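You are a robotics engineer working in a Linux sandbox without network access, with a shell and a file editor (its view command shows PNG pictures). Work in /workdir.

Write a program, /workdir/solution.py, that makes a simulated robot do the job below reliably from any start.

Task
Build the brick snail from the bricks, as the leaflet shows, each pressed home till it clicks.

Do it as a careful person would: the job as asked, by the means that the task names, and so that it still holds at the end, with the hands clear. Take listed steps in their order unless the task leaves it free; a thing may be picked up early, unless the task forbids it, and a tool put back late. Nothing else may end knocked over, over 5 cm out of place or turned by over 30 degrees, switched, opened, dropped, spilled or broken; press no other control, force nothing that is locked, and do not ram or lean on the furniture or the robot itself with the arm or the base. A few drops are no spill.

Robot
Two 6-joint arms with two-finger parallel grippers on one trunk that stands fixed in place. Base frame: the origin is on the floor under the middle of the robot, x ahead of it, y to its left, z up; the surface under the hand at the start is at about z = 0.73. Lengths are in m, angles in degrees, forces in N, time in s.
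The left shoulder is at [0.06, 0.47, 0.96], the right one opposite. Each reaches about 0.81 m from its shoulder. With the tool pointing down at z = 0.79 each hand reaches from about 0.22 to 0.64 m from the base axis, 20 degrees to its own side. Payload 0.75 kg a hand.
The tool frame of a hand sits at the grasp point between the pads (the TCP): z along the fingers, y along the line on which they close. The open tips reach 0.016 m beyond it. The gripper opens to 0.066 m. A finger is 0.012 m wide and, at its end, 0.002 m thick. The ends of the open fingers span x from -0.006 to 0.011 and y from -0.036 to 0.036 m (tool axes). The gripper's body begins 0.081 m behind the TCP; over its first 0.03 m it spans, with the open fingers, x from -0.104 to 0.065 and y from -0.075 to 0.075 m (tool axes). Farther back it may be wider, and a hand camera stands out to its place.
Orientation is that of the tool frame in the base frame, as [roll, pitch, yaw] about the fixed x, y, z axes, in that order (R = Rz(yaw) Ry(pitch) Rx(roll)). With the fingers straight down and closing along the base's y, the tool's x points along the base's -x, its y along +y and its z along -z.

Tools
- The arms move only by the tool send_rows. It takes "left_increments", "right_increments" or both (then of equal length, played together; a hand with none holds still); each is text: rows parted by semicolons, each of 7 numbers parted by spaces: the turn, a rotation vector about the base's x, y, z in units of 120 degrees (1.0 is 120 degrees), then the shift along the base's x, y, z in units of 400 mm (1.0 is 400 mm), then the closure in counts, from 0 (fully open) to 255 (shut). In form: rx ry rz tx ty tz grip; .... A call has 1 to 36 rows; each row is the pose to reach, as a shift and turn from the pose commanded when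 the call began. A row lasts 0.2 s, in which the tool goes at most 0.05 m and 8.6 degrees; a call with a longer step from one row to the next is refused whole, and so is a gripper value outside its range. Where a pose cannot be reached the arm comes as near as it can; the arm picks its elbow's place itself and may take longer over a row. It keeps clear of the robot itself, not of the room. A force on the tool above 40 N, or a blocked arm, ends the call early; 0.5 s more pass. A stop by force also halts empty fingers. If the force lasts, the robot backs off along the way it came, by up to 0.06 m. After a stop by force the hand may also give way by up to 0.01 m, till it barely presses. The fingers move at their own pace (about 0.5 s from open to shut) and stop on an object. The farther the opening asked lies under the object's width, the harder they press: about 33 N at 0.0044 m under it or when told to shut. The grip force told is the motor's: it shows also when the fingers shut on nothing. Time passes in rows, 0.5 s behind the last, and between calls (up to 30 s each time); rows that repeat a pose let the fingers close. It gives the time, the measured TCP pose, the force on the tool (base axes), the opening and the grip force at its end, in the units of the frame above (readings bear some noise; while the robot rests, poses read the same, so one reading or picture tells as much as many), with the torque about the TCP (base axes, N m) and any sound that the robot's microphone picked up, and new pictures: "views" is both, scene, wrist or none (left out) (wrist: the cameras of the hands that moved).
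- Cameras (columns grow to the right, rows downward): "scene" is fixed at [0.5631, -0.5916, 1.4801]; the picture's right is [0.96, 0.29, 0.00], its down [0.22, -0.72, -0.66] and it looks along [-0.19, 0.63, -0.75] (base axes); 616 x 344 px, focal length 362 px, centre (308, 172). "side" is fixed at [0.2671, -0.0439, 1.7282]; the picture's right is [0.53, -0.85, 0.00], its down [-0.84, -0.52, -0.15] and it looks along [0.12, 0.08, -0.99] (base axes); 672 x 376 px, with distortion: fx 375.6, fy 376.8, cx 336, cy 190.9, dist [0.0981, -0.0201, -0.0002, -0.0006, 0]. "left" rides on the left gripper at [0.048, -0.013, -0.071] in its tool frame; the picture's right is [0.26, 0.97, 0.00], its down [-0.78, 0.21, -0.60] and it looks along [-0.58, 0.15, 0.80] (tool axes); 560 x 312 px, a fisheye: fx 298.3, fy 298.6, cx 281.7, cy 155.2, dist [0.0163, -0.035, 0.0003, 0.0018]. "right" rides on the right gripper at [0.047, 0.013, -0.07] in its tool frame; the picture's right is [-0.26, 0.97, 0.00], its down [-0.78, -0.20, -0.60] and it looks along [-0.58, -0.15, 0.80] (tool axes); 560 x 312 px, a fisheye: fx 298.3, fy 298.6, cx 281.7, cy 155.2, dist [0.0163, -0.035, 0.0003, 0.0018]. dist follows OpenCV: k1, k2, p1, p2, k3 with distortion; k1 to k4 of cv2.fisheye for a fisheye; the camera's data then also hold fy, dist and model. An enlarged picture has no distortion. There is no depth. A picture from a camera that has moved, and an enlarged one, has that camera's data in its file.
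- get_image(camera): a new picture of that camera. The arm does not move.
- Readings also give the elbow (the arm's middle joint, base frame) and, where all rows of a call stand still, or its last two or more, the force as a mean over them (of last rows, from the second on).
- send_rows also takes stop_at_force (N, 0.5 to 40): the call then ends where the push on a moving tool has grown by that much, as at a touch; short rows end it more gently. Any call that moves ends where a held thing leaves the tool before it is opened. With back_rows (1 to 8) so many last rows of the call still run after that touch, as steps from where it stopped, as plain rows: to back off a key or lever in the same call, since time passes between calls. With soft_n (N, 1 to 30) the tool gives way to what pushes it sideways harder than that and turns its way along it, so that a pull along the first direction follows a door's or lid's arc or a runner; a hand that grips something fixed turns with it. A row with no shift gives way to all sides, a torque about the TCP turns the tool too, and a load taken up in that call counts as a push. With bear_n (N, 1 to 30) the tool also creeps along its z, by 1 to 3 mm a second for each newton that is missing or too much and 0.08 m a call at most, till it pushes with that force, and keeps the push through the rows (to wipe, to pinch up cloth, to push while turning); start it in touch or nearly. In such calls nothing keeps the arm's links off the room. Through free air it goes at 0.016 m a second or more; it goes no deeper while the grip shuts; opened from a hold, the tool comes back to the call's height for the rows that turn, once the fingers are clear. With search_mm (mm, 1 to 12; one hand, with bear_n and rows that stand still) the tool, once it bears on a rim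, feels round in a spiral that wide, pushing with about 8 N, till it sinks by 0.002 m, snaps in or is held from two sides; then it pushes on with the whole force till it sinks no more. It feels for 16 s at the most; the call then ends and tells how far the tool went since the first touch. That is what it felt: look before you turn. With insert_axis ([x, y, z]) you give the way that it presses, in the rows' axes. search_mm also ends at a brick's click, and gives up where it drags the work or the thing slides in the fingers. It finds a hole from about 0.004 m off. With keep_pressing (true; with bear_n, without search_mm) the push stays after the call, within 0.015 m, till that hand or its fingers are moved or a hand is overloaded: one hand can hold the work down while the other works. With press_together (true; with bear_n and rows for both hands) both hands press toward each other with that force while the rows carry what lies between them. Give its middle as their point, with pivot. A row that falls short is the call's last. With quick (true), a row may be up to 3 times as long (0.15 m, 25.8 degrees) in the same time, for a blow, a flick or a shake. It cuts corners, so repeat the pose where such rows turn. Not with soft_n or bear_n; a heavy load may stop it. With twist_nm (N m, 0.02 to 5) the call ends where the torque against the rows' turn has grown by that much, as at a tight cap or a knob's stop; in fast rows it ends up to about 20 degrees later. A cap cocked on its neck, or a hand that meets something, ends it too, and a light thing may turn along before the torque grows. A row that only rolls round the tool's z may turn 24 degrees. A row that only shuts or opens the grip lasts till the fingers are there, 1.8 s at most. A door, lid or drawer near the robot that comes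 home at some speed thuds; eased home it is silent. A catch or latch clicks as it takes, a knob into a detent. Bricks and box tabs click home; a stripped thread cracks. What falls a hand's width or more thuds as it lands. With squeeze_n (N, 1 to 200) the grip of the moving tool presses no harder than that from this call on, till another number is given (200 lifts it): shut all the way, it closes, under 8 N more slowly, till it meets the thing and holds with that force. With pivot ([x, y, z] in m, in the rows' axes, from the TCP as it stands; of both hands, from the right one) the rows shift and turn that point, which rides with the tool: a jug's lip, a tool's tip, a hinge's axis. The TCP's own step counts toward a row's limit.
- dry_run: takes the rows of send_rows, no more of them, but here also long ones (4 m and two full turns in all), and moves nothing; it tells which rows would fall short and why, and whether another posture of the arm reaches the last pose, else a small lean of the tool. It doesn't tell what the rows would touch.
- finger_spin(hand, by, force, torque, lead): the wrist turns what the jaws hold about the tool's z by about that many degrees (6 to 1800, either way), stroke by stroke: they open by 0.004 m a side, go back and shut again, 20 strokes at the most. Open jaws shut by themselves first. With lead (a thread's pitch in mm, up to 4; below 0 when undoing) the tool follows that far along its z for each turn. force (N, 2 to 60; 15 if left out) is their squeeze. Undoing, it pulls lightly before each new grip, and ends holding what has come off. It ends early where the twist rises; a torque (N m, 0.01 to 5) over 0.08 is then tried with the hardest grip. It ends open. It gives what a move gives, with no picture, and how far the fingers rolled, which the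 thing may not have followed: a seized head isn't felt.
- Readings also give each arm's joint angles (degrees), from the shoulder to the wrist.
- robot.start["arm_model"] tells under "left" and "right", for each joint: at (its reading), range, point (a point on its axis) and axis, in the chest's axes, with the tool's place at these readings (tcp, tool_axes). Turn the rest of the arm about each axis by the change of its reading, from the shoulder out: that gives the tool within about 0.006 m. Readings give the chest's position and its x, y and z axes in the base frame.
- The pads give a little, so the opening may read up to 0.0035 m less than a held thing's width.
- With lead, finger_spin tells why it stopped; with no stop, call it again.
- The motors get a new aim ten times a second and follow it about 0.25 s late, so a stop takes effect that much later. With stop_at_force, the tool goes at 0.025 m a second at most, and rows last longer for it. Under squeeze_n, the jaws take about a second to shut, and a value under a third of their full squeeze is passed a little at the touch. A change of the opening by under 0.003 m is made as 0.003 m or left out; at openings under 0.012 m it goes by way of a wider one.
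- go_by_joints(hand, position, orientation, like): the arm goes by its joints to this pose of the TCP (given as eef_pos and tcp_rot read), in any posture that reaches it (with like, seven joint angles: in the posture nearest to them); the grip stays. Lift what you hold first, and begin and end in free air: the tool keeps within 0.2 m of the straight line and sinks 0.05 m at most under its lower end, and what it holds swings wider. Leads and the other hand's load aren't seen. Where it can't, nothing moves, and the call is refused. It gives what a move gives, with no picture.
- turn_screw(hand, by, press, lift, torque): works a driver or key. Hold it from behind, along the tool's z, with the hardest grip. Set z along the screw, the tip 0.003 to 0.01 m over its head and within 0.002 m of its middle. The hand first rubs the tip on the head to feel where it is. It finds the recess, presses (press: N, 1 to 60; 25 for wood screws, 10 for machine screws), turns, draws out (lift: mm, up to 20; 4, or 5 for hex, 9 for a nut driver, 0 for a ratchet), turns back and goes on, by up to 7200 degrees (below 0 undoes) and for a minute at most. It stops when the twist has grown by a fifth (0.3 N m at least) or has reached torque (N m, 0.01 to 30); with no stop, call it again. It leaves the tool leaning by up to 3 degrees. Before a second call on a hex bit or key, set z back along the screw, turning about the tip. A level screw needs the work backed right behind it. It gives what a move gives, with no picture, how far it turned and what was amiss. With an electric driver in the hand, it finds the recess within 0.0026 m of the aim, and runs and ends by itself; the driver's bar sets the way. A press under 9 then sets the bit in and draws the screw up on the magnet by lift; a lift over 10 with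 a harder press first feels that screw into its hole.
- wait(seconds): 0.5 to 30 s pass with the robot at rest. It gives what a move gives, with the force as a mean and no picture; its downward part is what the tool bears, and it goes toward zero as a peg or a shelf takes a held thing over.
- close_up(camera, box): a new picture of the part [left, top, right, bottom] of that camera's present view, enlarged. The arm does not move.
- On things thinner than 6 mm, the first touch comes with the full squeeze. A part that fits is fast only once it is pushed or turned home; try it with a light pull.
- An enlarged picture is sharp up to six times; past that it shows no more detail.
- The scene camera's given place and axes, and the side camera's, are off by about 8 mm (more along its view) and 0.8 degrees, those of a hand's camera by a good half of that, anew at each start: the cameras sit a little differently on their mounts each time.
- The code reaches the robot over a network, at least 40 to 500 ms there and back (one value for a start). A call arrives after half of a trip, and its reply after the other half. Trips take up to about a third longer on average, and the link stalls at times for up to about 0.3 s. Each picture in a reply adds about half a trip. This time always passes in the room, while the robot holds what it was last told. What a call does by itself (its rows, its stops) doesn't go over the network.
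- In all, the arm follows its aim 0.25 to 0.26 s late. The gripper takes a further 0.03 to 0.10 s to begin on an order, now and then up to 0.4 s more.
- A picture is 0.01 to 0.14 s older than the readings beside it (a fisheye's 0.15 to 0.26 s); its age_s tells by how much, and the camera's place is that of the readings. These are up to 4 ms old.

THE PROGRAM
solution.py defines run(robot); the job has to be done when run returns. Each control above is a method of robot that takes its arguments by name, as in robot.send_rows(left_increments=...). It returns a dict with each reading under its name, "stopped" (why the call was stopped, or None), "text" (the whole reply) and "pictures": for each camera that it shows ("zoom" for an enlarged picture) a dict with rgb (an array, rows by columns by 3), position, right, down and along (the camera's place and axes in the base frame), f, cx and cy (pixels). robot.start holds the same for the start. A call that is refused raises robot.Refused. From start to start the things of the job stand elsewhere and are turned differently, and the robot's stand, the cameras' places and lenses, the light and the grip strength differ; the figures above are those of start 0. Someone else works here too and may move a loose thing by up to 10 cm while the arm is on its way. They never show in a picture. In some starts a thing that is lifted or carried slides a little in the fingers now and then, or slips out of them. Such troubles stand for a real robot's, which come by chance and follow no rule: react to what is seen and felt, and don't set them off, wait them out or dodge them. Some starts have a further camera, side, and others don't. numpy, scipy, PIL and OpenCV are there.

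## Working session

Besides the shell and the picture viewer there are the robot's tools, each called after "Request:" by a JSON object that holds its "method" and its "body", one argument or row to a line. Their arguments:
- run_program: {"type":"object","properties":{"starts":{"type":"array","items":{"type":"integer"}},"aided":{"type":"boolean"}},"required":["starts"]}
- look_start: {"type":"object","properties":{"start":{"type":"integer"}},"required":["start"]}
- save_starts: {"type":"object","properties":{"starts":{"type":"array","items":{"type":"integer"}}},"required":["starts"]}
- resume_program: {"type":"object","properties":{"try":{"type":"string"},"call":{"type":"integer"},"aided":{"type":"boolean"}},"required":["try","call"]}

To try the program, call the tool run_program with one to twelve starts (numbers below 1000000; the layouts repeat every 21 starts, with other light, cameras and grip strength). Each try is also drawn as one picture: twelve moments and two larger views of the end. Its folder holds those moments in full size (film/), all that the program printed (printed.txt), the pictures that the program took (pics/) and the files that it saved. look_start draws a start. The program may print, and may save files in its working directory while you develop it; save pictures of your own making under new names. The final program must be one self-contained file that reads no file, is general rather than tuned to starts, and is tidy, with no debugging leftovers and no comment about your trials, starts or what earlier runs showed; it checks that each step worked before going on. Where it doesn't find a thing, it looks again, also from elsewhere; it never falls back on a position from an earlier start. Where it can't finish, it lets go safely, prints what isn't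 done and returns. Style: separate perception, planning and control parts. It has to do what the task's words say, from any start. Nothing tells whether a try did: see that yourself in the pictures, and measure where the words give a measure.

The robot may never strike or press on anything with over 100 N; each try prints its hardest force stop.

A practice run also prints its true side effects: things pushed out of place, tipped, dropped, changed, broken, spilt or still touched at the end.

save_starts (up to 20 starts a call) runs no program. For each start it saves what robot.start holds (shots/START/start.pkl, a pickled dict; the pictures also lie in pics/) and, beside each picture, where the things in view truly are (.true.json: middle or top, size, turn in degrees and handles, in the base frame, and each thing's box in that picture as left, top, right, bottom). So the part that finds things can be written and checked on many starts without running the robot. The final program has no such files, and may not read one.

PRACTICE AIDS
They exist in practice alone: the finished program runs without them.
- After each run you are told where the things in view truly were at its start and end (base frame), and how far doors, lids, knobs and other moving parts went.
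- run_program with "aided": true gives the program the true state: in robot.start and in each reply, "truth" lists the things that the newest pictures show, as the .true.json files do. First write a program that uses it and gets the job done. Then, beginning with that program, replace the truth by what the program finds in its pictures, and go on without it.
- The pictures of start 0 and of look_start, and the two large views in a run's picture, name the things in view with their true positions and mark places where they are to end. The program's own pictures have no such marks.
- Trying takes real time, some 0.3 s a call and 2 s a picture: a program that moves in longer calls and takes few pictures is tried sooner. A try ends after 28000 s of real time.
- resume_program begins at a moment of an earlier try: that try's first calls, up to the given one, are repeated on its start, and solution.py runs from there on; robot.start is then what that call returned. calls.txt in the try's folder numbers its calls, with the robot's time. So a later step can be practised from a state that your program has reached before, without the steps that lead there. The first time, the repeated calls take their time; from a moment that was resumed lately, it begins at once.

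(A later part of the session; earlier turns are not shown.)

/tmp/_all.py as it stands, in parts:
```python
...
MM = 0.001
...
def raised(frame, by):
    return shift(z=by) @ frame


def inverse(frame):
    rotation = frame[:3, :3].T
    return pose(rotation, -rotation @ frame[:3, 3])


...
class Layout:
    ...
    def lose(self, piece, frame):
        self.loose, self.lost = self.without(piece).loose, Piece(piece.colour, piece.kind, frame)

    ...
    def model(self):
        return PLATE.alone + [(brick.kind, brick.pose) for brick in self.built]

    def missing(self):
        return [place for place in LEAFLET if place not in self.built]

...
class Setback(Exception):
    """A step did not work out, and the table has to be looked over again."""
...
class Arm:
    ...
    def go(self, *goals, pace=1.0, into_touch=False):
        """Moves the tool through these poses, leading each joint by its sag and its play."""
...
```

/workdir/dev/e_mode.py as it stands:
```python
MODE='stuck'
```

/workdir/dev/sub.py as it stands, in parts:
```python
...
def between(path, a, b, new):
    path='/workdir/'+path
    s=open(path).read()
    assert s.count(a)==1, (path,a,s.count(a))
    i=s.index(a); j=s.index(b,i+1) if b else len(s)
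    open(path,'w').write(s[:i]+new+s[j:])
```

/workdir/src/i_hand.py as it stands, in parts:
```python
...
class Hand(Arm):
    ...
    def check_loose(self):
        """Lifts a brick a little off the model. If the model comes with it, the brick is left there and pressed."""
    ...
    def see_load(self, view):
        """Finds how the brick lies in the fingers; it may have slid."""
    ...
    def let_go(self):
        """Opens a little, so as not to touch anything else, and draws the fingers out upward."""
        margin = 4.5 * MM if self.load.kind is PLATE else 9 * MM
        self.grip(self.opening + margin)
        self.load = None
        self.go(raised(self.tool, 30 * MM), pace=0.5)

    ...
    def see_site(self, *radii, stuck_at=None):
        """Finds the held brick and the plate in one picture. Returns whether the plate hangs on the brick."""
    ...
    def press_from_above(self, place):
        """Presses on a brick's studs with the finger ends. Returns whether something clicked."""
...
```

```bash
cd /workdir && W=170 dev/lg.sh 057_start408 | grep "hang\|SOUND\|SETBACK\|SEEK\|PICK\|RELAY" | tail -14 | cut -c1-170; python3 - <<'EOF'
from dev.sub import *
between('src/i_hand.py','    def check_loose(self):','    def see_load(','''    def check_loose(self):
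        """Lifts a brick a little off the model. If the model comes with it, the brick is left there and pressed."""
        piece, start = self.load, self.tool
        self.go(raised(start, 10 * MM), pace=0.4)
        if self.see_site(6 * MM, 28 * MM, stuck_at=inverse(self.layout.plate.pose) @ piece.pose):
            self.go(start, pace=0.3, into_touch=True)
            self.let_go()
            self.layout.lose(piece, piece.pose)
            self.press_from_above(self.layout.missing()[0])
            raise Setback(f"the {piece} sticks on the model")

''')
EOF
dev/mk.sh dev/e_408.py dev/e_mode.py
```

```text
PICK black round [0.364 0.074] 0.09 0.0316
 hang? 0.72 [ -0.2 -0.5 -0.3 | -2.6 4.5 0.3]
SETBACK the black round sticks on the model 
 SEEK black round [0.362 0.075 0.73 ] 27 (array([0.365, 0.076, 0.793]), array([ 0.098, -0.082, 0.992]))
 SEEK black round [0.362 0.075 0.73 ] 24 (array([0.361, 0.081, 0.815]), array([ 0.061, -0.016, -0.998]))
PICK black round [0.365 0.076] 0.13 0.0316
 hang? 0.73 [ -0.2 -0.2 -0.6 | -2.8 3.6 -0.3]
SETBACK the black round sticks on the model 
 SEEK black round [0.361 0.077 0.73 ] 27 (array([0.365, 0.076, 0.793]), array([ 0.089, -0.045, 0.995]))
 SEEK black round [0.361 0.077 0.73 ] 27 (array([0.361, 0.081, 0.815]), array([ 0.052, -0.025, -0.998]))
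RELAY black round [0.361 0.081 0.815] [ 0.052 -0.025 -0.998] left 0.70 0.03127903188174498 lean [0.185 0.691]
RELAY black round [0.327 0.161 0.738] [-0.156 -0.988 0. ] left 1.36 0.02527903188174498 lean [0.205 0.763]
PICK black round [0.32 0.154] 0.01 0.0316
SETBACK the black round is not where it was seen 
built
```

Request:
{"method": "resume_program", "body": {
  "try": "054_start408",
  "call": 588
}}

```text
start 408: the program ran to its end; ended at 2029 s after 387 calls; force stops 1, the hardest at 40 N; side effects: none; picture: runs/058_start408/film.png
truly, at the start (base frame, m): green base plate middle [0.491, 0.039, 0.735], turned 164.0 degrees; yellow two-by-two sloped brick middle [0.328, 0.11, 0.742], turned -66.0 degrees; yellow two-by-four brick middle [0.406, 0.21, 0.742], turned -171.0 degrees; yellow two-by-four brick middle [0.56, -0.159, 0.742], turned -83.0 degrees; red two-by-three brick middle [0.446, -0.164, 0.742], turned 129.0 degrees; white two-by-three brick middle [0.329, -0.237, 0.742], turned 76.0 degrees; yellow two-by-two brick middle [0.389, 0.349, 0.742], turned 86.0 degrees; white two-by-two brick middle [0.316, 0.285, 0.742], turned 132.0 degrees; blue two-by-four brick middle [0.447, -0.332, 0.742], turned 7.0 degrees; red two-by-two sloped brick middle [0.373, -0.096, 0.742], turned -90.0 degrees; white two-by-two brick middle [0.569, -0.277, 0.742], turned -33.0 degrees; red two-by-two sloped brick middle [0.578, 0.162, 0.742], turned -3.0 degrees; yellow two-by-three brick middle [0.332, 0.205, 0.742], turned -179.0 degrees; black round brick middle [0.625, 0.3, 0.742], turned 144.0 degrees; black round brick middle [0.324, 0.043, 0.742], turned -162.0 degrees; sticker middle [0.481, 0.425, 0.805], turned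 -90.0 degrees
truly, at the end (base frame, m): green base plate middle [0.442, 0.127, 0.735], turned -147.0 degrees; yellow two-by-two sloped brick middle [0.496, 0.162, 0.748], turned 33.0 degrees; yellow two-by-four brick middle [0.402, 0.101, 0.748], turned 33.0 degrees; yellow two-by-four brick middle [0.456, 0.136, 0.748], turned 33.0 degrees; red two-by-three brick middle [0.476, 0.149, 0.767], turned -147.0 degrees; white two-by-three brick middle [0.436, 0.123, 0.767], turned -147.0 degrees; yellow two-by-two brick middle [0.389, 0.092, 0.767], turned -57.0 degrees; white two-by-two brick middle [0.482, 0.154, 0.786], turned -147.0 degrees; blue two-by-four brick middle [0.442, 0.127, 0.786], turned -147.0 degrees; red two-by-two sloped brick middle [0.429, 0.119, 0.806], turned -147.0 degrees; white two-by-two brick middle [0.456, 0.136, 0.806], turned 33.0 degrees; red two-by-two sloped brick middle [0.482, 0.154, 0.806], turned 33.0 degrees; yellow two-by-three brick middle [0.382, 0.088, 0.787], turned 33.0 degrees; black round brick middle [0.373, 0.072, 0.806], turned 95.0 degrees; black round brick middle [0.364, 0.085, 0.806], turned 175.0 degrees; sticker middle [0.481, 0.425, 0.805], turned -90.0 degrees
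truly, parts that move: gift box front wall turns from 90 (shut) to 0 (open) degrees: 0 at the start, 0 to 0 on the way, 0 at the end; gift box right front ear turns from 90 (shut) to 0 (open) degrees: -0 at the start, -0 to -0 on the way, -0 at the end
Setback with the black round: the black round is not on its studs.
Setback with the black round: the black round sticks on the model.
Setback with the black round: the left arm was stopped: stopped in row 5 (left hand): the force on the tool passed its limit at 40 N (the readings are from after the stop); the commanded pose is now the measured one.
Setback with the black round: the black round is not where it was seen.
Setback with the black round: the black round is not on its studs.
The snail is built; every brick clicked and was seen in its place.
```

```bash
cd /workdir && W=170 dev/lg.sh 058_start408 | grep "hang\|SOUND\|SETBACK\|SEEK\|PICK\|RELAY\|misfit\|TOP\|SET \|STOPPED" | cut -c1-165 | head -40; grep -n "^def stray_guesses" -A26 src/e_finding.py | cut -d- -f2-
```

```text
 misfit black round 0.33 n77 [ -0.0 -0.4 2.7 | -0.5 -1.1 0.0] cocked 0.74 [ 0.3 -0.0 2.4 | 9.3 2.3 0.1]
SETBACK the black round is not on its studs 
 SEEK black round [0.364 0.075 0.73 ] 30 (array([0.364, 0.075, 0.797]), array([ 0.129, -0.11 , 0.985]))
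 SEEK black round [0.364 0.075 0.73 ] 27 (array([0.362, 0.079, 0.796]), array([ 0.132, -0.06 , 0.989]))
PICK black round [0.364 0.075] 0.01 0.0316
 hang? 0.69 [ 0.2 -0.7 -0.1 | -3.4 3.4 0.5]
SETBACK the black round sticks on the model 
 SEEK black round [0.365 0.074 0.73 ] 27 (array([0.362, 0.079, 0.796]), array([-0. , -0.052, 0.999]))
 SEEK black round [0.365 0.074 0.73 ] 27 (array([0.36 , 0.084, 0.815]), array([-0.023, 0.037, -0.999]))
RELAY black round [0.36 0.084 0.815] [-0.023 0.037 -0.999] left 1.13 0.03111163161110561 lean [-0.353 0.353]
RELAY black round [0.306 0.146 0.738] [ 0.707 -0.707 -0. ] left 0.95 0.03111163161110561 lean [-0.5 0.5]
 STOPPED stopped in row 5 (left hand): the force on the tool passed its limit at 40 N (the readings are from after the stop); the commanded pose is now the measured 
SETBACK the left arm was stopped: stopped in row 5 (left hand): the force on the tool passed its limit at 40 N (the readings are from after the stop); the commanded 
RELAY black round [0.31 0.146 0.738] [ 0.707 -0.707 -0. ] left 2.92 0.039599999999999996 lean [-0.707 0.707]
RELAY black round [0.336 0.199 0.738] [ 0.707 -0.707 0. ] left 0.61 0.03111163161110561 lean [-0.5 0.5]
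PICK black round [0.332 0.205] 0.03 0.0316
SETBACK the black round is not where it was seen 
PICK black round [0.324 0.217] 0.06 0.0316
 hang? 0.30 [ 3.5 0.1 9.2 | -4.4 0.8 0.9]
 hang? 0.26 [ 4.2 -5.1 6.9 | 1.0 1.4 -2.0]
 SET black round attempts 3 
 misfit black round 0.15 n78 [ 0.4 0.0 2.5 | -0.6 0.3 -0.0] cocked 0.32 [ 0.3 -0.2 2.0 |-10.6 5.1 -0.3]
SETBACK the black round is not on its studs 
 SEEK black round [0.364 0.082 0.73 ] 16 (array([0.35 , 0.12 , 0.737]), array([ 0.113, 0.936, -0.334]))
 SEEK black round [0.364 0.082 0.73 ] 25 (array([0.334, 0.144, 0.73 ]), array([0.104, 0.932, 0.346]))
RELAY black round [0.334 0.144 0.73 ] [0.104 0.932 0.346] left 4.02 0.025279031881744983 lean [-0.242 -0.905]
RELAY black round [0.323 0.167 0.738] [0.156 0.988 0. ] left 1.36 0.025279031881744983 lean [-0.205 -0.763]
PICK black round [0.32 0.155] 0.01 0.0316
 SOUND heard: click
 SET black round attempts 1 heard: click
 misfit black round 0.72 n77 [ 0.3 -0.1 0.7 | 0.8 0.3 0.0] cocked 0.71 [ 0.3 0.3 1.2 | 2.6 0.5 0.0]
PICK black round [0.624 0.313] 1.75 0.0316
RELAY black round [0.627 0.307 0.73 ] [0. 0. 1.] left 0.21 0.0316 lean [0.174 0. ]
PICK black round [0.556 0.287] 0.01 0.0316
 SOUND heard: click
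 SET black round attempts 1 heard: click
 misfit black round 0.72 n61 [ 0.0 -0.0 0.3 | 0.7 0.7 0.0] cocked 0.73 [ 0.1 0.2 1.3 | 2.6 0.9 0.1]
227:def stray_guesses(view, piece, spot, columns):
    """Poses round a spot, on the table or on the columns, at which the edges of a brick fit best; level and leaning."""
    kind, searches, guesses = piece.kind, [], []
    for step in itertools.product(np.arange(-2, 3) * 32 * MM, repeat=2):
        corners = spot + (*step, 0) + box_corners((-12 * MM, -12 * MM, 0), (12 * MM, 12 * MM, 0))
        for level in set(np.max([np.where(level_gaps(corners, c) < 0, c.top, TABLE)
                                 for c in columns], axis=0).round(3)):
            foot = np.r_[spot[:2] + step, level]
            if view.shows(view.pixels(foot + 15 * MM * UP)):
                searches.append((foot, Search(view, foot + 15 * MM * UP, 17 * MM, norm(kind.half) + 30 * MM, GRAIN)))
    for rest in kind.rests():
        yaws = np.arange(0, 2 * np.pi if abs(rest[2, 2]) < 0.9 else kind.symmetry or DEG,
                         min(3 * MM / kind.half[0], 12 * DEG))
        tries = [search.best(kind.alone, flat_pose(*foot, yaw) @ rest, most=120)
                 for foot, search in searches for yaw in yaws]
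        ranked = (guess for _, guess in sorted(tries, key=lambda found: -found[0]))
        guesses += itertools.islice((guess for guess in ranked
                                     if has_colour(view, piece, inverse(view.frame) @ guess)), 8)
    tilts = 14 * DEG * np.array([(0, 0, 0), (1, 0, 0), (-1, 0, 0), (0, 1, 0), (0, -1, 0)])
    return [nudged(guess @ shift(*kind.core), np.r_[0, 0, 0, tilt]) @ shift(*-kind.core)
            for guess in guesses for tilt in tilts]


def find_stray(view, piece, spot, model, plate):
    """Looks round a spot for a brick that may lie anyhow: (the weight of the evidence, its pose or None).

    `plate` is the model's pose in the camera's frame. What a guess would hide of the model counts against it.
```

```bash
cd /workdir && for r in 038 039 049 052 053; do echo $r $(cat runs/${r}_*/log.txt | grep -c "SET black round") $(cat runs/${r}_*/log.txt | grep "SET black round" | grep -vc click) hangs $(cat runs/${r}_*/log.txt | grep -c "HANGS"); done; for f in runs/{038,039,049,052,053}_*/log.txt; do grep -A60 "SET black round attempts [0-9]* *$" $f | grep "SET black\|misfit\|TOP\|SETBACK\|SOUND" | head -7 | cut -c1-110 | sed "s|^ *|${f:5:12} |"; done | head -50; grep -h "SET black round" runs/{049,052,053}_*/log.txt | awk '{print $5}' | sort -n | uniq -c | tr '\n' ';'
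```

```text
038 16 0 hangs 1
039 12 1 hangs 1
049 8 0 hangs 0
052 22 2 hangs 1
053 12 1 hangs 1
052_start302 SET black round attempts 1 
052_start302 misfit black round 0.56 n77 [   0.3    0.1    0.8 | -1.4   1.2   0.0]
052_start302 SOUND heard: click
052_start302 TOP heard: click
052_start302 misfit black round 0.66 n64 [   0.2   -0.0   -0.1 |  0.0   0.7  -0.0]
052_start303 SET black round attempts 3 
052_start303 misfit black round 0.67 n65 [   0.1    0.0    0.9 | -0.6   1.9   0.0]
052_start303 SOUND heard: click
052_start303 TOP heard: click
052_start303 misfit black round 0.70 n64 [  -0.1    0.0   -0.1 |  0.2   1.4  -0.0]
053_start316 SET black round attempts 3 
053_start316 misfit black round 0.57 n66 [  -0.1    0.1   -0.1 |  0.2   1.9   0.0]
053_start316 SOUND heard: click
053_start316 TOP heard: click
053_start316 misfit black round 0.63 n66 [  -0.1    0.1   -0.3 |  0.2   0.7   0.0]
     15 1;     13 2;     12 3;      1 4;      1 5;
```

```bash
cd /workdir; ls; cat dev/mk.sh; wc -l src/*; grep -n "def rests" -A25 src/b_shapes.py
```

```text
__pycache__
dev
pics
runs
shots
solution.py
src
start0
#!/bin/bash
# usage: mk.sh [extra files]  -> solution.py = sources + debug helpers + extras ; mk.sh final -> clean
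cd /workdir
if [ "$1" = final ]; then cat src/[a-y]_*.py | grep -v '#D$' > solution.py; else cat src/[a-y]_*.py dev/dbg.py "$@" > solution.py; fi
python3 -m py_compile solution.py && echo built
   112 src/a_geometry.py
   199 src/b_shapes.py
   240 src/c_tracking.py
   124 src/d_hand_eye.py
   391 src/e_finding.py
    73 src/f_kinematics.py
   537 src/g_plans.py
   268 src/h_arm.py
   428 src/i_hand.py
   310 src/k_job.py
  2682 total
142:    def rests(self):
143-        """The poses in which a brick can come to lie on the plane z = 0."""
144-        others = [(-90, 0), (0, -90), (0, 140)] if self.form == "slope" else [(180, 0)] + [(0, 90)] * (self.columns > 2)
145-        return [self.resting(turn((x * DEG, y * DEG, 0))) for x, y in [(0, 0), (90, 0)] + others]
146-
147-
148-PLATE = Kind("plate", 12, 6, PLATE_HEIGHT)
149-TWO, THREE, FOUR = Kind("brick", 2), Kind("brick", 3), Kind("brick", 4)
150-SLOPE = Kind("slope", 2)
151-ROUND = Kind("round", 1, 1)
152-
153-
154-@dataclass(eq=False)
155-class Piece:
156-    colour: str
157-    kind: Kind
158-    pose: np.ndarray
159-
160-    def matches(self, other):
161-        return self.colour == other.colour and self.kind is other.kind
162-
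163-    @property
164-    def astray(self):
165-        """Whether it lies in any other way than upright on the table."""
166-        return not np.allclose(self.pose[2], (0, 0, 1, TABLE), atol=1e-4)
167-
```

```bash
cd /workdir; cat src/b_shapes.py src/k_job.py
```

```text
# ======================================================================================
# The parts. A part's frame is in the middle of its underside, x along it, z up.
# ======================================================================================

PITCH = 16 * MM
BRICK_HEIGHT = 19.2 * MM
PLATE_HEIGHT = 6.4 * MM
STUD_HEIGHT = 4.4 * MM
STUD_INNER, STUD_OUTER = 2.95 * MM, 4.6 * MM
TUBE_INNER, TUBE_OUTER = 4.9 * MM, 6.7 * MM
WALL = 3.1 * MM
SLOPE_LIP = 7.4 * MM
SEAM = 0.2 * MM
BEVEL = 0.15 * MM


def rim(points, outward, facing, polarity):
    """Edge points of a flat rim. If that faces up, it is lighter outside (polarity 1) or inside (-1) of the edge."""
    return [(point, np.cross(facing, way), facing, facing, polarity) for point, way in zip(points, outward)]


def ring(centre, radius, facing, polarity, count=16):
    angles = 2 * np.pi * (np.arange(count) + 0.5) / count
    outward = np.c_[np.cos(angles), np.sin(angles), np.zeros(count)]
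    return rim(centre + radius * outward, outward, facing, polarity)


class Shape:
    """A convex body with rims on its faces, and points along the edges that show."""

    def __init__(self, corners, rims, spacing=2.5 * MM):
        self.corners = np.array(corners, float)
        self.planes = self._planes()
        rows = self._body_edges(spacing) + rims
        self.point, self.along, self.face_a, self.face_b, self.polarity = map(np.array, zip(*rows))
        self.on_rim = self.polarity != 0
        # Creases too blunt to show count only where they form the outline.
        self.sharp = self.on_rim | ((self.face_a * self.face_b).sum(1) < 0.8)

    def _planes(self):
        planes = []
        for plane in ConvexHull(self.corners).equations:
            if not any(np.allclose(plane, other, atol=1e-6) for other in planes):
                planes.append(plane)
        return np.array(planes)

    def _body_edges(self, spacing):
        on_plane = np.abs(self.corners @ self.planes[:, :3].T + self.planes[:, 3]) < 1e-6
        rows = []
        for i, j in itertools.combinations(range(len(self.corners)), 2):
            faces = self.planes[on_plane[i] & on_plane[j], :3]
            if len(faces) == 2:
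                start, span = self.corners[i], self.corners[j] - self.corners[i]
                count = max(1, round(norm(span) / spacing))
                rows += [(start + span * (k + 0.5) / count, unit(span), *faces, 0) for k in range(count)]
        return rows

    def facing(self, eye):
        """Which edge points face an eye at this place, given in the shape's frame. Rims seen edge-on do not."""
        sight = unit(eye - self.point)
        a, b = ((sight * face).sum(1) > 0.3 * self.on_rim for face in (self.face_a, self.face_b))
        return np.where(self.sharp, a | b, a ^ b)

    def depth(self, points):
        """How far inside the body these points lie, given in its frame."""
        return -(points @ self.planes[:, :3].T + self.planes[:, 3]).max(1)

    def hides(self, eye, points, margin=0.0):
        """Which points lie behind the body as seen from the eye; all in the shape's frame."""
        gap = self.planes[:, :3] @ eye + self.planes[:, 3] - margin
        rate = (points - eye) @ self.planes[:, :3].T
        reach = -gap / np.where(np.abs(rate) < 1e-12, 1e-12, rate)
        enters = np.where(rate < 0, reach, 0).max(1)
        leaves = np.where(rate >= 0, reach, 1).min(1)
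        return enters < np.minimum(leaves, 1)


class Kind(Shape):
    """One kind of part. Turned by a multiple of `symmetry` about z it looks the same."""

    def __init__(self, form, columns, rows=2, height=BRICK_HEIGHT):
        self.form, self.columns, self.height = form, columns, height
        self.half = np.array([columns, rows]) * PITCH / 2 - SEAM
        x, y = self.half
        grid = [(PITCH * (i - (columns - 1) / 2), PITCH * (j - (rows - 1) / 2), height + STUD_HEIGHT)
                for i in range(columns) for j in range(rows)]
        self.sockets = np.array(grid) * (1, 1, 0)
        corners = box_corners((-x, -y, 0), (x, y, height))
        self.symmetry = np.pi / 2 if columns == rows else np.pi
        if form == "slope":
            outline = [(x, 0), (-x, 0), (-x, height), (0, height), (x, SLOPE_LIP)]
            corners = [(u, side, z) for u, z in outline for side in (-y, y)]
            grid = [stud for stud in grid if stud[0] < 0]
            self.symmetry = 2 * np.pi
        elif form == "round":
            angles = np.arange(20) * np.pi / 10
            corners = [((x - BEVEL) * np.cos(a), (x - BEVEL) * np.sin(a), z) for a in angles for z in (0, height)]
            self.symmetry = 0
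        self.studs, self.core = np.array(grid), UP * height / 2
        super().__init__(corners, self._stud_rims() + self._underside())
        self.alone = [(self, np.eye(4))]
        self.outline = np.r_[self.corners, self.point]

    def _stud_rims(self):
        count = 8 if self.form == "plate" else 16
        return [row for stud in self.studs
                for row in ring(stud, STUD_INNER, UP, 1, count) + ring(stud, STUD_OUTER, UP, -1, count)]

    def _underside(self):
        if self.form == "plate":
            return []
        if self.form == "round":
            return ring(np.zeros(3), STUD_OUTER, -UP, 1)
        rows, inner = [], np.r_[self.half - WALL, 0]
        for outward in np.array([(1, 0, 0), (-1, 0, 0), (0, 1, 0), (0, -1, 0)]):
            end = np.cross(UP, outward) * inner
            count = round(norm(end) / (1.25 * MM))
            rows += rim(outward * inner + np.linspace(-0.9 * end, 0.9 * end, count), [outward] * count, -UP, 1)
        for x in (np.arange(1, self.columns) - self.columns / 2) * PITCH:
            rows += ring((x, 0, 0), TUBE_INNER, -UP, 1) + ring((x, 0, 0), TUBE_OUTER, -UP, -1)
        return rows

    def twins(self, steps=12):
        """The turns that leave the part looking the same."""
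        return [flat_pose(0, 0, 0, yaw) for yaw in np.arange(0, 2 * np.pi - 1e-6, self.symmetry or 2 * np.pi / steps)]

    def resting(self, rotation):
        """The pose in which the part, so turned, stands on the plane z = 0 with its middle over the origin."""
        points = self.outline @ rotation.T
        low, high = points.min(0), points.max(0)
        return pose(rotation, (*-(low + high)[:2] / 2, -low[2]))

    def settled(self, frame):
        """The pose in which the part comes to rest when it is dropped on the table from this one."""
        face = min(self.planes[:, :3] @ frame[:3, :3].T, key=lambda normal: normal[2])
        axis, points = np.cross(UP, face), apply(frame, self.outline)
        rest = self.resting(turn(unit(axis) * np.arctan2(norm(axis), -face[2])) @ frame[:3, :3])
        return shift(*(points.min(0) + points.max(0))[:2] / 2, TABLE) @ rest

    def rests(self):
        """The poses in which a brick can come to lie on the plane z = 0."""
        others = [(-90, 0), (0, -90), (0, 140)] if self.form == "slope" else [(180, 0)] + [(0, 90)] * (self.columns > 2)
        return [self.resting(turn((x * DEG, y * DEG, 0))) for x, y in [(0, 0), (90, 0)] + others]


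PLATE = Kind("plate", 12, 6, PLATE_HEIGHT)
TWO, THREE, FOUR = Kind("brick", 2), Kind("brick", 3), Kind("brick", 4)
SLOPE = Kind("slope", 2)
ROUND = Kind("round", 1, 1)


@dataclass(eq=False)
class Piece:
    colour: str
    kind: Kind
    pose: np.ndarray

    def matches(self, other):
        return self.colour == other.colour and self.kind is other.kind

    @property
    def astray(self):
        """Whether it lies in any other way than upright on the table."""
        return not np.allclose(self.pose[2], (0, 0, 1, TABLE), atol=1e-4)

    @property
    def on_the_table(self):
        return np.allclose(self.pose, self.kind.settled(self.pose), atol=1e-5)

    def __str__(self):
        size = "" if self.kind in (ROUND, PLATE) else f"2x{self.kind.columns} "
        return f"{self.colour} {size}{self.kind.form}"


def seat(colour, kind, layer, column, row=2.5, yaw=0.0):
    """A brick's place in the plate's frame; `column` is the first one that it covers."""
    x, y = (column + (kind.columns - 1) / 2 - 5.5) * PITCH, (row - 2.5) * PITCH
    return Piece(colour, kind, flat_pose(x, y, PLATE_HEIGHT + layer * BRICK_HEIGHT, yaw))


# The leaflet's steps 2 to 7, one to a line. Step 1 is the bare plate.
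LEAFLET = [
    seat("yellow", FOUR, 0, 7), seat("yellow", FOUR, 0, 3), seat("yellow", SLOPE, 0, 1, yaw=np.pi),
    seat("red", THREE, 1, 2), seat("white", THREE, 1, 5), seat("yellow", TWO, 1, 9),
    seat("blue", FOUR, 2, 4), seat("white", TWO, 2, 2),
    seat("red", SLOPE, 3, 2, yaw=np.pi), seat("white", TWO, 3, 4), seat("red", SLOPE, 3, 6),
    seat("yellow", THREE, 2, 9),
    seat("black", ROUND, 3, 11, row=2), seat("black", ROUND, 3, 11, row=3),
]


def footing(place):
    """The middle of the studs that a brick of the leaflet stands on, in the plate's frame."""
    studs = np.concatenate([PLATE.studs] + [apply(other.pose, other.kind.studs) for other in LEAFLET])
    sockets = apply(place.pose, place.kind.sockets)
    filled = np.linalg.norm(sockets[:, None] + UP * STUD_HEIGHT - studs, axis=2).min(1) < 1 * MM
    return sockets[filled].mean(0)


# ======================================================================================
# Control: the job.
# ======================================================================================

SETBACKS_PER_BRICK, MOST_PRESSES = 8, 3
# A fit or a plan that breaks down on a poor picture is dealt with like any other setback.
TROUBLES = Setback, ValueError, LookupError, RuntimeError, StopIteration, cv2.error


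class Unfinished(Exception):
    """The job cannot go on."""


class Job:
    """`fresh` is the place whose brick is set but not yet checked; `clicked` and `home` hold those heard and seen."""

    def __init__(self, robot):
        self.robot, self.layout = robot, Layout()
        self.hands = [Hand(robot, side, self.layout) for side in ("left", "right")]
        self.chains = [hand.chain for hand in self.hands]
        pictures = robot.start["pictures"]
        self.fixed_cameras = {camera: pictures[camera] for camera in ("side", "scene") if camera in pictures}
        self.builder = self.fresh = None
        self.clicked, self.home = set(), set()

    def use(self, chain):
        """Takes the other arm out of the way and returns the hand of this one, ready for work."""
        hand, other = sorted(self.hands, key=lambda hand: hand.chain is not chain)
        if other.miss(other.parked) > 0.03:
            other.stand_by()
        if hand.miss(hand.parked) < 0.03:
            hand.stand_by()
        if not hand.has_bearings:
            hand.take_bearings()
        return hand

    def close_ups(self, camera):
        """Enlarged views of the work area from a fixed camera, without what the arms hide."""
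        boxes = zoom_boxes(View(self.fixed_cameras[camera]))
        views = [View(self.robot.close_up(camera=camera, box=box)["pictures"]["zoom"]) for box in boxes]
        for view, hand in itertools.product(views, self.hands):
            block_arm(view, hand.chain, hand.joints)
        return views

    def overviews(self):
        """Views from above: first those of the fixed cameras, then those of the hands from several places."""
        for hand in self.hands:
            hand.park()
        for camera, picture in self.fixed_cameras.items():
            views = self.close_ups(camera)
            for hand in self.hands:
                for tool in uncovering_poses(picture, hand.chain, hand.parked, hand.lookouts):
                    hand.stand_by()
                    hand.go(tool)
                    views += self.close_ups(camera)
                hand.park()
            yield from_above(views)
        for hand in self.hands:
            hand.stand_by()
            hand.grip(FULL_OPENING)
            for lookout in hand.lookouts:
                hand.go(lookout)
                yield from_above([hand.look()])
            hand.park()

    def look_over(self):
        """Finds the plate and the upright bricks anew."""
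        layout = self.layout
        places = layout.unprovided(layout.strays())
        census = survey(self.overviews(), layout.model(), places, layout.doubted, layout.ground)
        if not census:
            raise Setback("the plate is not to be seen")
        layout.take_in(census)
        draw_plan(self) #D

    def seek(self, piece, spots):
        """Looks from near by round these spots for a brick like this, lying anyhow. Returns whether one was found."""
        for spot in spots:
            finds = [self.use(chain).look_for(piece, np.r_[spot[:2], TABLE], viewpoint)
                     for chain, viewpoint in viewpoints(self.chains, self.layout, spot)]
            _, found = max(finds, key=lambda find: find[0], default=(0, None))
            if found is not None:
                self.take_back(Piece(piece.colour, piece.kind, found))
                return True
        return False

    def take_back(self, piece):
        """Counts a brick that was found again among the built ones if it sits on its studs, else among the loose."""
        layout = self.layout
        place = layout.missing()[0]
        target = layout.plate.pose @ place.pose
        sideways, height = min(offset_from(target @ twin, piece.pose, place.kind) for twin in place.kind.twins())
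        if piece.matches(place) and sideways < 2 * MM and height < HOME:
            self.count_in(place)
        else:
            if level_gaps(apply(piece.pose, piece.kind.outline), column_of(PLATE, layout.plate.pose)).min() > 2 * MM:
                piece.pose = piece.kind.settled(piece.pose)
            layout.loose.append(piece)

    def count_in(self, place):
        self.layout.built.append(place)
        self.fresh = place

    def write_off(self, place):
        """Takes a brick that is not on its studs out of the model, so that it is sought and set again."""
        self.layout.built.remove(place)
        self.layout.lose(place, self.layout.plate.pose @ place.pose)
        self.clicked.discard(place)
        self.home.discard(place)
        self.fresh = None if self.fresh is place else self.fresh
        raise Setback(f"the {place} is not on its studs")

    def recover(self):
        """Frees the hands and finds the brick that got away, or else everything anew."""
        layout = self.layout
        self.free_hands()
        lost, layout.lost = layout.lost, None
        if lost and self.seek(lost, [lost.pose[:3, 3]]):
            return
        self.look_over()
        for place in layout.missing()[:1]:
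            if not any(piece.matches(place) for piece in layout.loose):
                self.seek(place, hiding_places(layout, place))

    def relay(self, piece, keep_off=()):
        """Brings a brick a step nearer to lying where the building arm can take it."""
        plans = self.chains, self.builder, self.layout, piece, keep_off
        relay = plan_relay(*plans)
        if relay:
            return self.carry(piece, relay, keep_off)
        graspable = any(grasp.cost < RISKY for chain in self.chains for grasp in grasps(chain, self.layout, piece))
        drag = None if graspable or piece.kind is ROUND or piece.astray else plan_drag(self.chains, self.layout, piece)
        if drag:
            log('DRAG', piece, piece.pose[:2, 3], drag.move, 'lean', drag.tool[:2, 2]) #D
            self.use(drag.chain).drag(piece, drag.tool, drag.move)
            return self.look_over()
        way = plan_making_way(*plans)
        if not way:
            if piece.astray:
                self.layout.lose(piece, piece.pose)
            raise Setback(f"the {piece} cannot be taken where it lies")
        log('WAY') #D
        return self.relay(*way)

    def carry(self, piece, relay, keep_off):
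        hand = self.use(relay.chain)
        log('RELAY', piece, piece.pose[:3, 3], piece.pose[2, :3], hand.side, '%.2f' % relay.grasp.cost, relay.grasp.opening, 'lean', relay.grasp.tool[:2, 2]) #D
        if hand.pick_up(piece, relay.grasp):
            hand.put_down(self.free_pose(hand, keep_off, otherwise=relay.target))

    def free_pose(self, hand, keep_off=(), otherwise=None):
        """Where a hand best puts down the brick that it holds."""
        grasp = Grasp(0, inverse(hand.held), hand.opening + 10 * MM, hand.rest)
        _, target = best_put_down(hand.chain, self.builder, self.layout, hand.load, grasp, keep_off)
        log('  to', None if target is None else target[:2, 3]) #D
        return otherwise if target is None else target

    def prepare_site(self):
        """Sees to it that one arm reaches all places that are still empty."""
        layout = self.layout
        for _ in range(8):
            if self.builder and seat_margins(self.builder, layout.plate.pose, layout.missing()) > -10 * MM:
                return
            site = plan_site(self.chains, layout)
            if not site:
                raise Setback("the plate cannot be brought within reach")
            self.builder, layout.plate.pose, goal = site
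            log('SITE', self.builder.shoulder, fmt(difference(goal, layout.plate.pose))) #D
            if goal is not layout.plate.pose:
                layout.shunned.append(goal)
                obstacles = in_the_way(layout, goal)
                if obstacles:
                    self.relay(obstacles[0], sweep(layout.plate.pose, goal))
                else:
                    self.use(self.builder).slide_plate(goal)
                layout.shunned.pop()

    def fetch(self, place):
        """Gets a brick for this place into the building hand. Bricks that lie astray are dealt with first."""
        layout = self.layout
        for _ in range(9):
            self.mend()
            pieces = layout.strays() or [piece for piece in layout.loose if piece.matches(place)]
            if not pieces:
                raise Setback(f"no loose {place} is to be seen")
            options = [(building_grasp(self.builder, layout, piece, place), piece) for piece in pieces]
            grasp, piece = min(options, key=lambda option: (option[0].cost if option[0] else np.inf,
                                                           apart(option[1].pose, shift(*self.builder.shoulder))))
            if grasp:
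                hand = self.use(self.builder)
                log('PICK', piece, piece.pose[:2, 3], '%.2f' % grasp.cost, grasp.opening) #D
                if hand.pick_up(piece, grasp):
                    return hand
            else:
                self.relay(piece)
        raise Setback(f"the {place} cannot be brought within reach")

    def add(self, place):
        log('=====', place); checkpoint(self) #D
        self.prepare_site()
        hand = self.fetch(place)
        hand.set_brick(place)
        self.count_in(place)
        try:
            hand.let_go()
        finally:
            if "click" in hand.sounds:
                self.clicked.add(place)

    def make_fast(self, place):
        """Presses from above until the brick has clicked and is seen to be home, or can go no deeper."""
        hand = self.use(self.builder)
        for presses in range(MOST_PRESSES + 1):
            self.mend()
            rise = hand.inspect(place)
            if rise < HOME:
                self.home.add(place)
            elif place not in self.clicked and (rise == np.inf or presses == MOST_PRESSES):
                self.write_off(place)
            if place in self.clicked & self.home or (presses and rise < FLUSH) or presses == MOST_PRESSES:
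                break
            if hand.press_from_above(place):
                self.clicked.add(place)
            log('  TOP', hand.sounds) #D
        self.fresh = None

    def mend(self):
        """If a brick was heard to come off its studs, sees that all are there and presses until it has clicked back."""
        if not any(hand.popped for hand in self.hands):
            return
        hand = self.use(self.builder)
        for place in topmost(self.layout):
            if hand.inspect(place) == np.inf:
                self.forget_pop()
                self.write_off(place)
            clicked = hand.press_from_above(place)
            log('  MEND', place, hand.sounds) #D
            if clicked:
                break
        else:
            self.clicked -= set(topmost(self.layout))
        self.forget_pop()

    def forget_pop(self):
        for hand in self.hands:
            hand.popped = False

    def free_hands(self):
        """Puts down what a hand still holds, on a free spot or else where it came from."""
        for hand in self.hands:
            if hand.load and hand.load.kind is not PLATE:
                last_seen = hand.slip_pose()
                if not hand.empty:
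                    hand.go(raised(hand.tool, 15 * MM), pace=0.4)
                if hand.empty:
                    self.layout.lose(hand.load, last_seen)
                elif hand.tried_put_down:
                    hand.put_down(hand.load.pose)
                else:
                    hand.put_down(self.free_pose(hand, otherwise=hand.load.pose))
            if hand.load:
                hand.let_go()

    def build(self):
        setbacks, in_doubt = Counter(), True
        while self.fresh or self.layout.missing():
            try:
                if in_doubt:
                    self.recover()
                in_doubt = False
                if not self.fresh:
                    self.add(self.layout.missing()[0])
                self.make_fast(self.fresh)
            except TROUBLES as trouble:
                log('SETBACK', trouble, '' if isinstance(trouble, Setback) else __import__('traceback').format_exc()) #D
                place, in_doubt = self.fresh or self.layout.missing()[0], True
                print(f"Setback with the {place}: {trouble}.")
                setbacks[place] += 1
                if setbacks[place] == SETBACKS_PER_BRICK:
                    raise Unfinished(f"the {place} could not be set") from None

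    def withdraw(self):
        for step in [self.free_hands] + [hand.stand_by for hand in self.hands]:
            try:
                step()
            except TROUBLES as trouble:
                print(f"Setback in withdrawing: {trouble}.")

    def report(self):
        checked = self.clicked & self.home
        for place in LEAFLET:
            brick = f"the {place} of layer {round(place.pose[2, 3] / BRICK_HEIGHT) + 1}"
            if place not in self.layout.built:
                print(f"Not done: {brick} is not set.")
            elif place not in checked:
                print(f"Not sure: {brick} is set, but was not both heard and seen to go home.")
        if len(checked) == len(LEAFLET):
            print("The snail is built; every brick clicked and was seen in its place.")


def run(robot):
    job = Job(robot)
    try:
        job.build()
    except Unfinished as trouble:
        print(f"Stopped: {trouble}.")
    job.withdraw()
    job.report()
```

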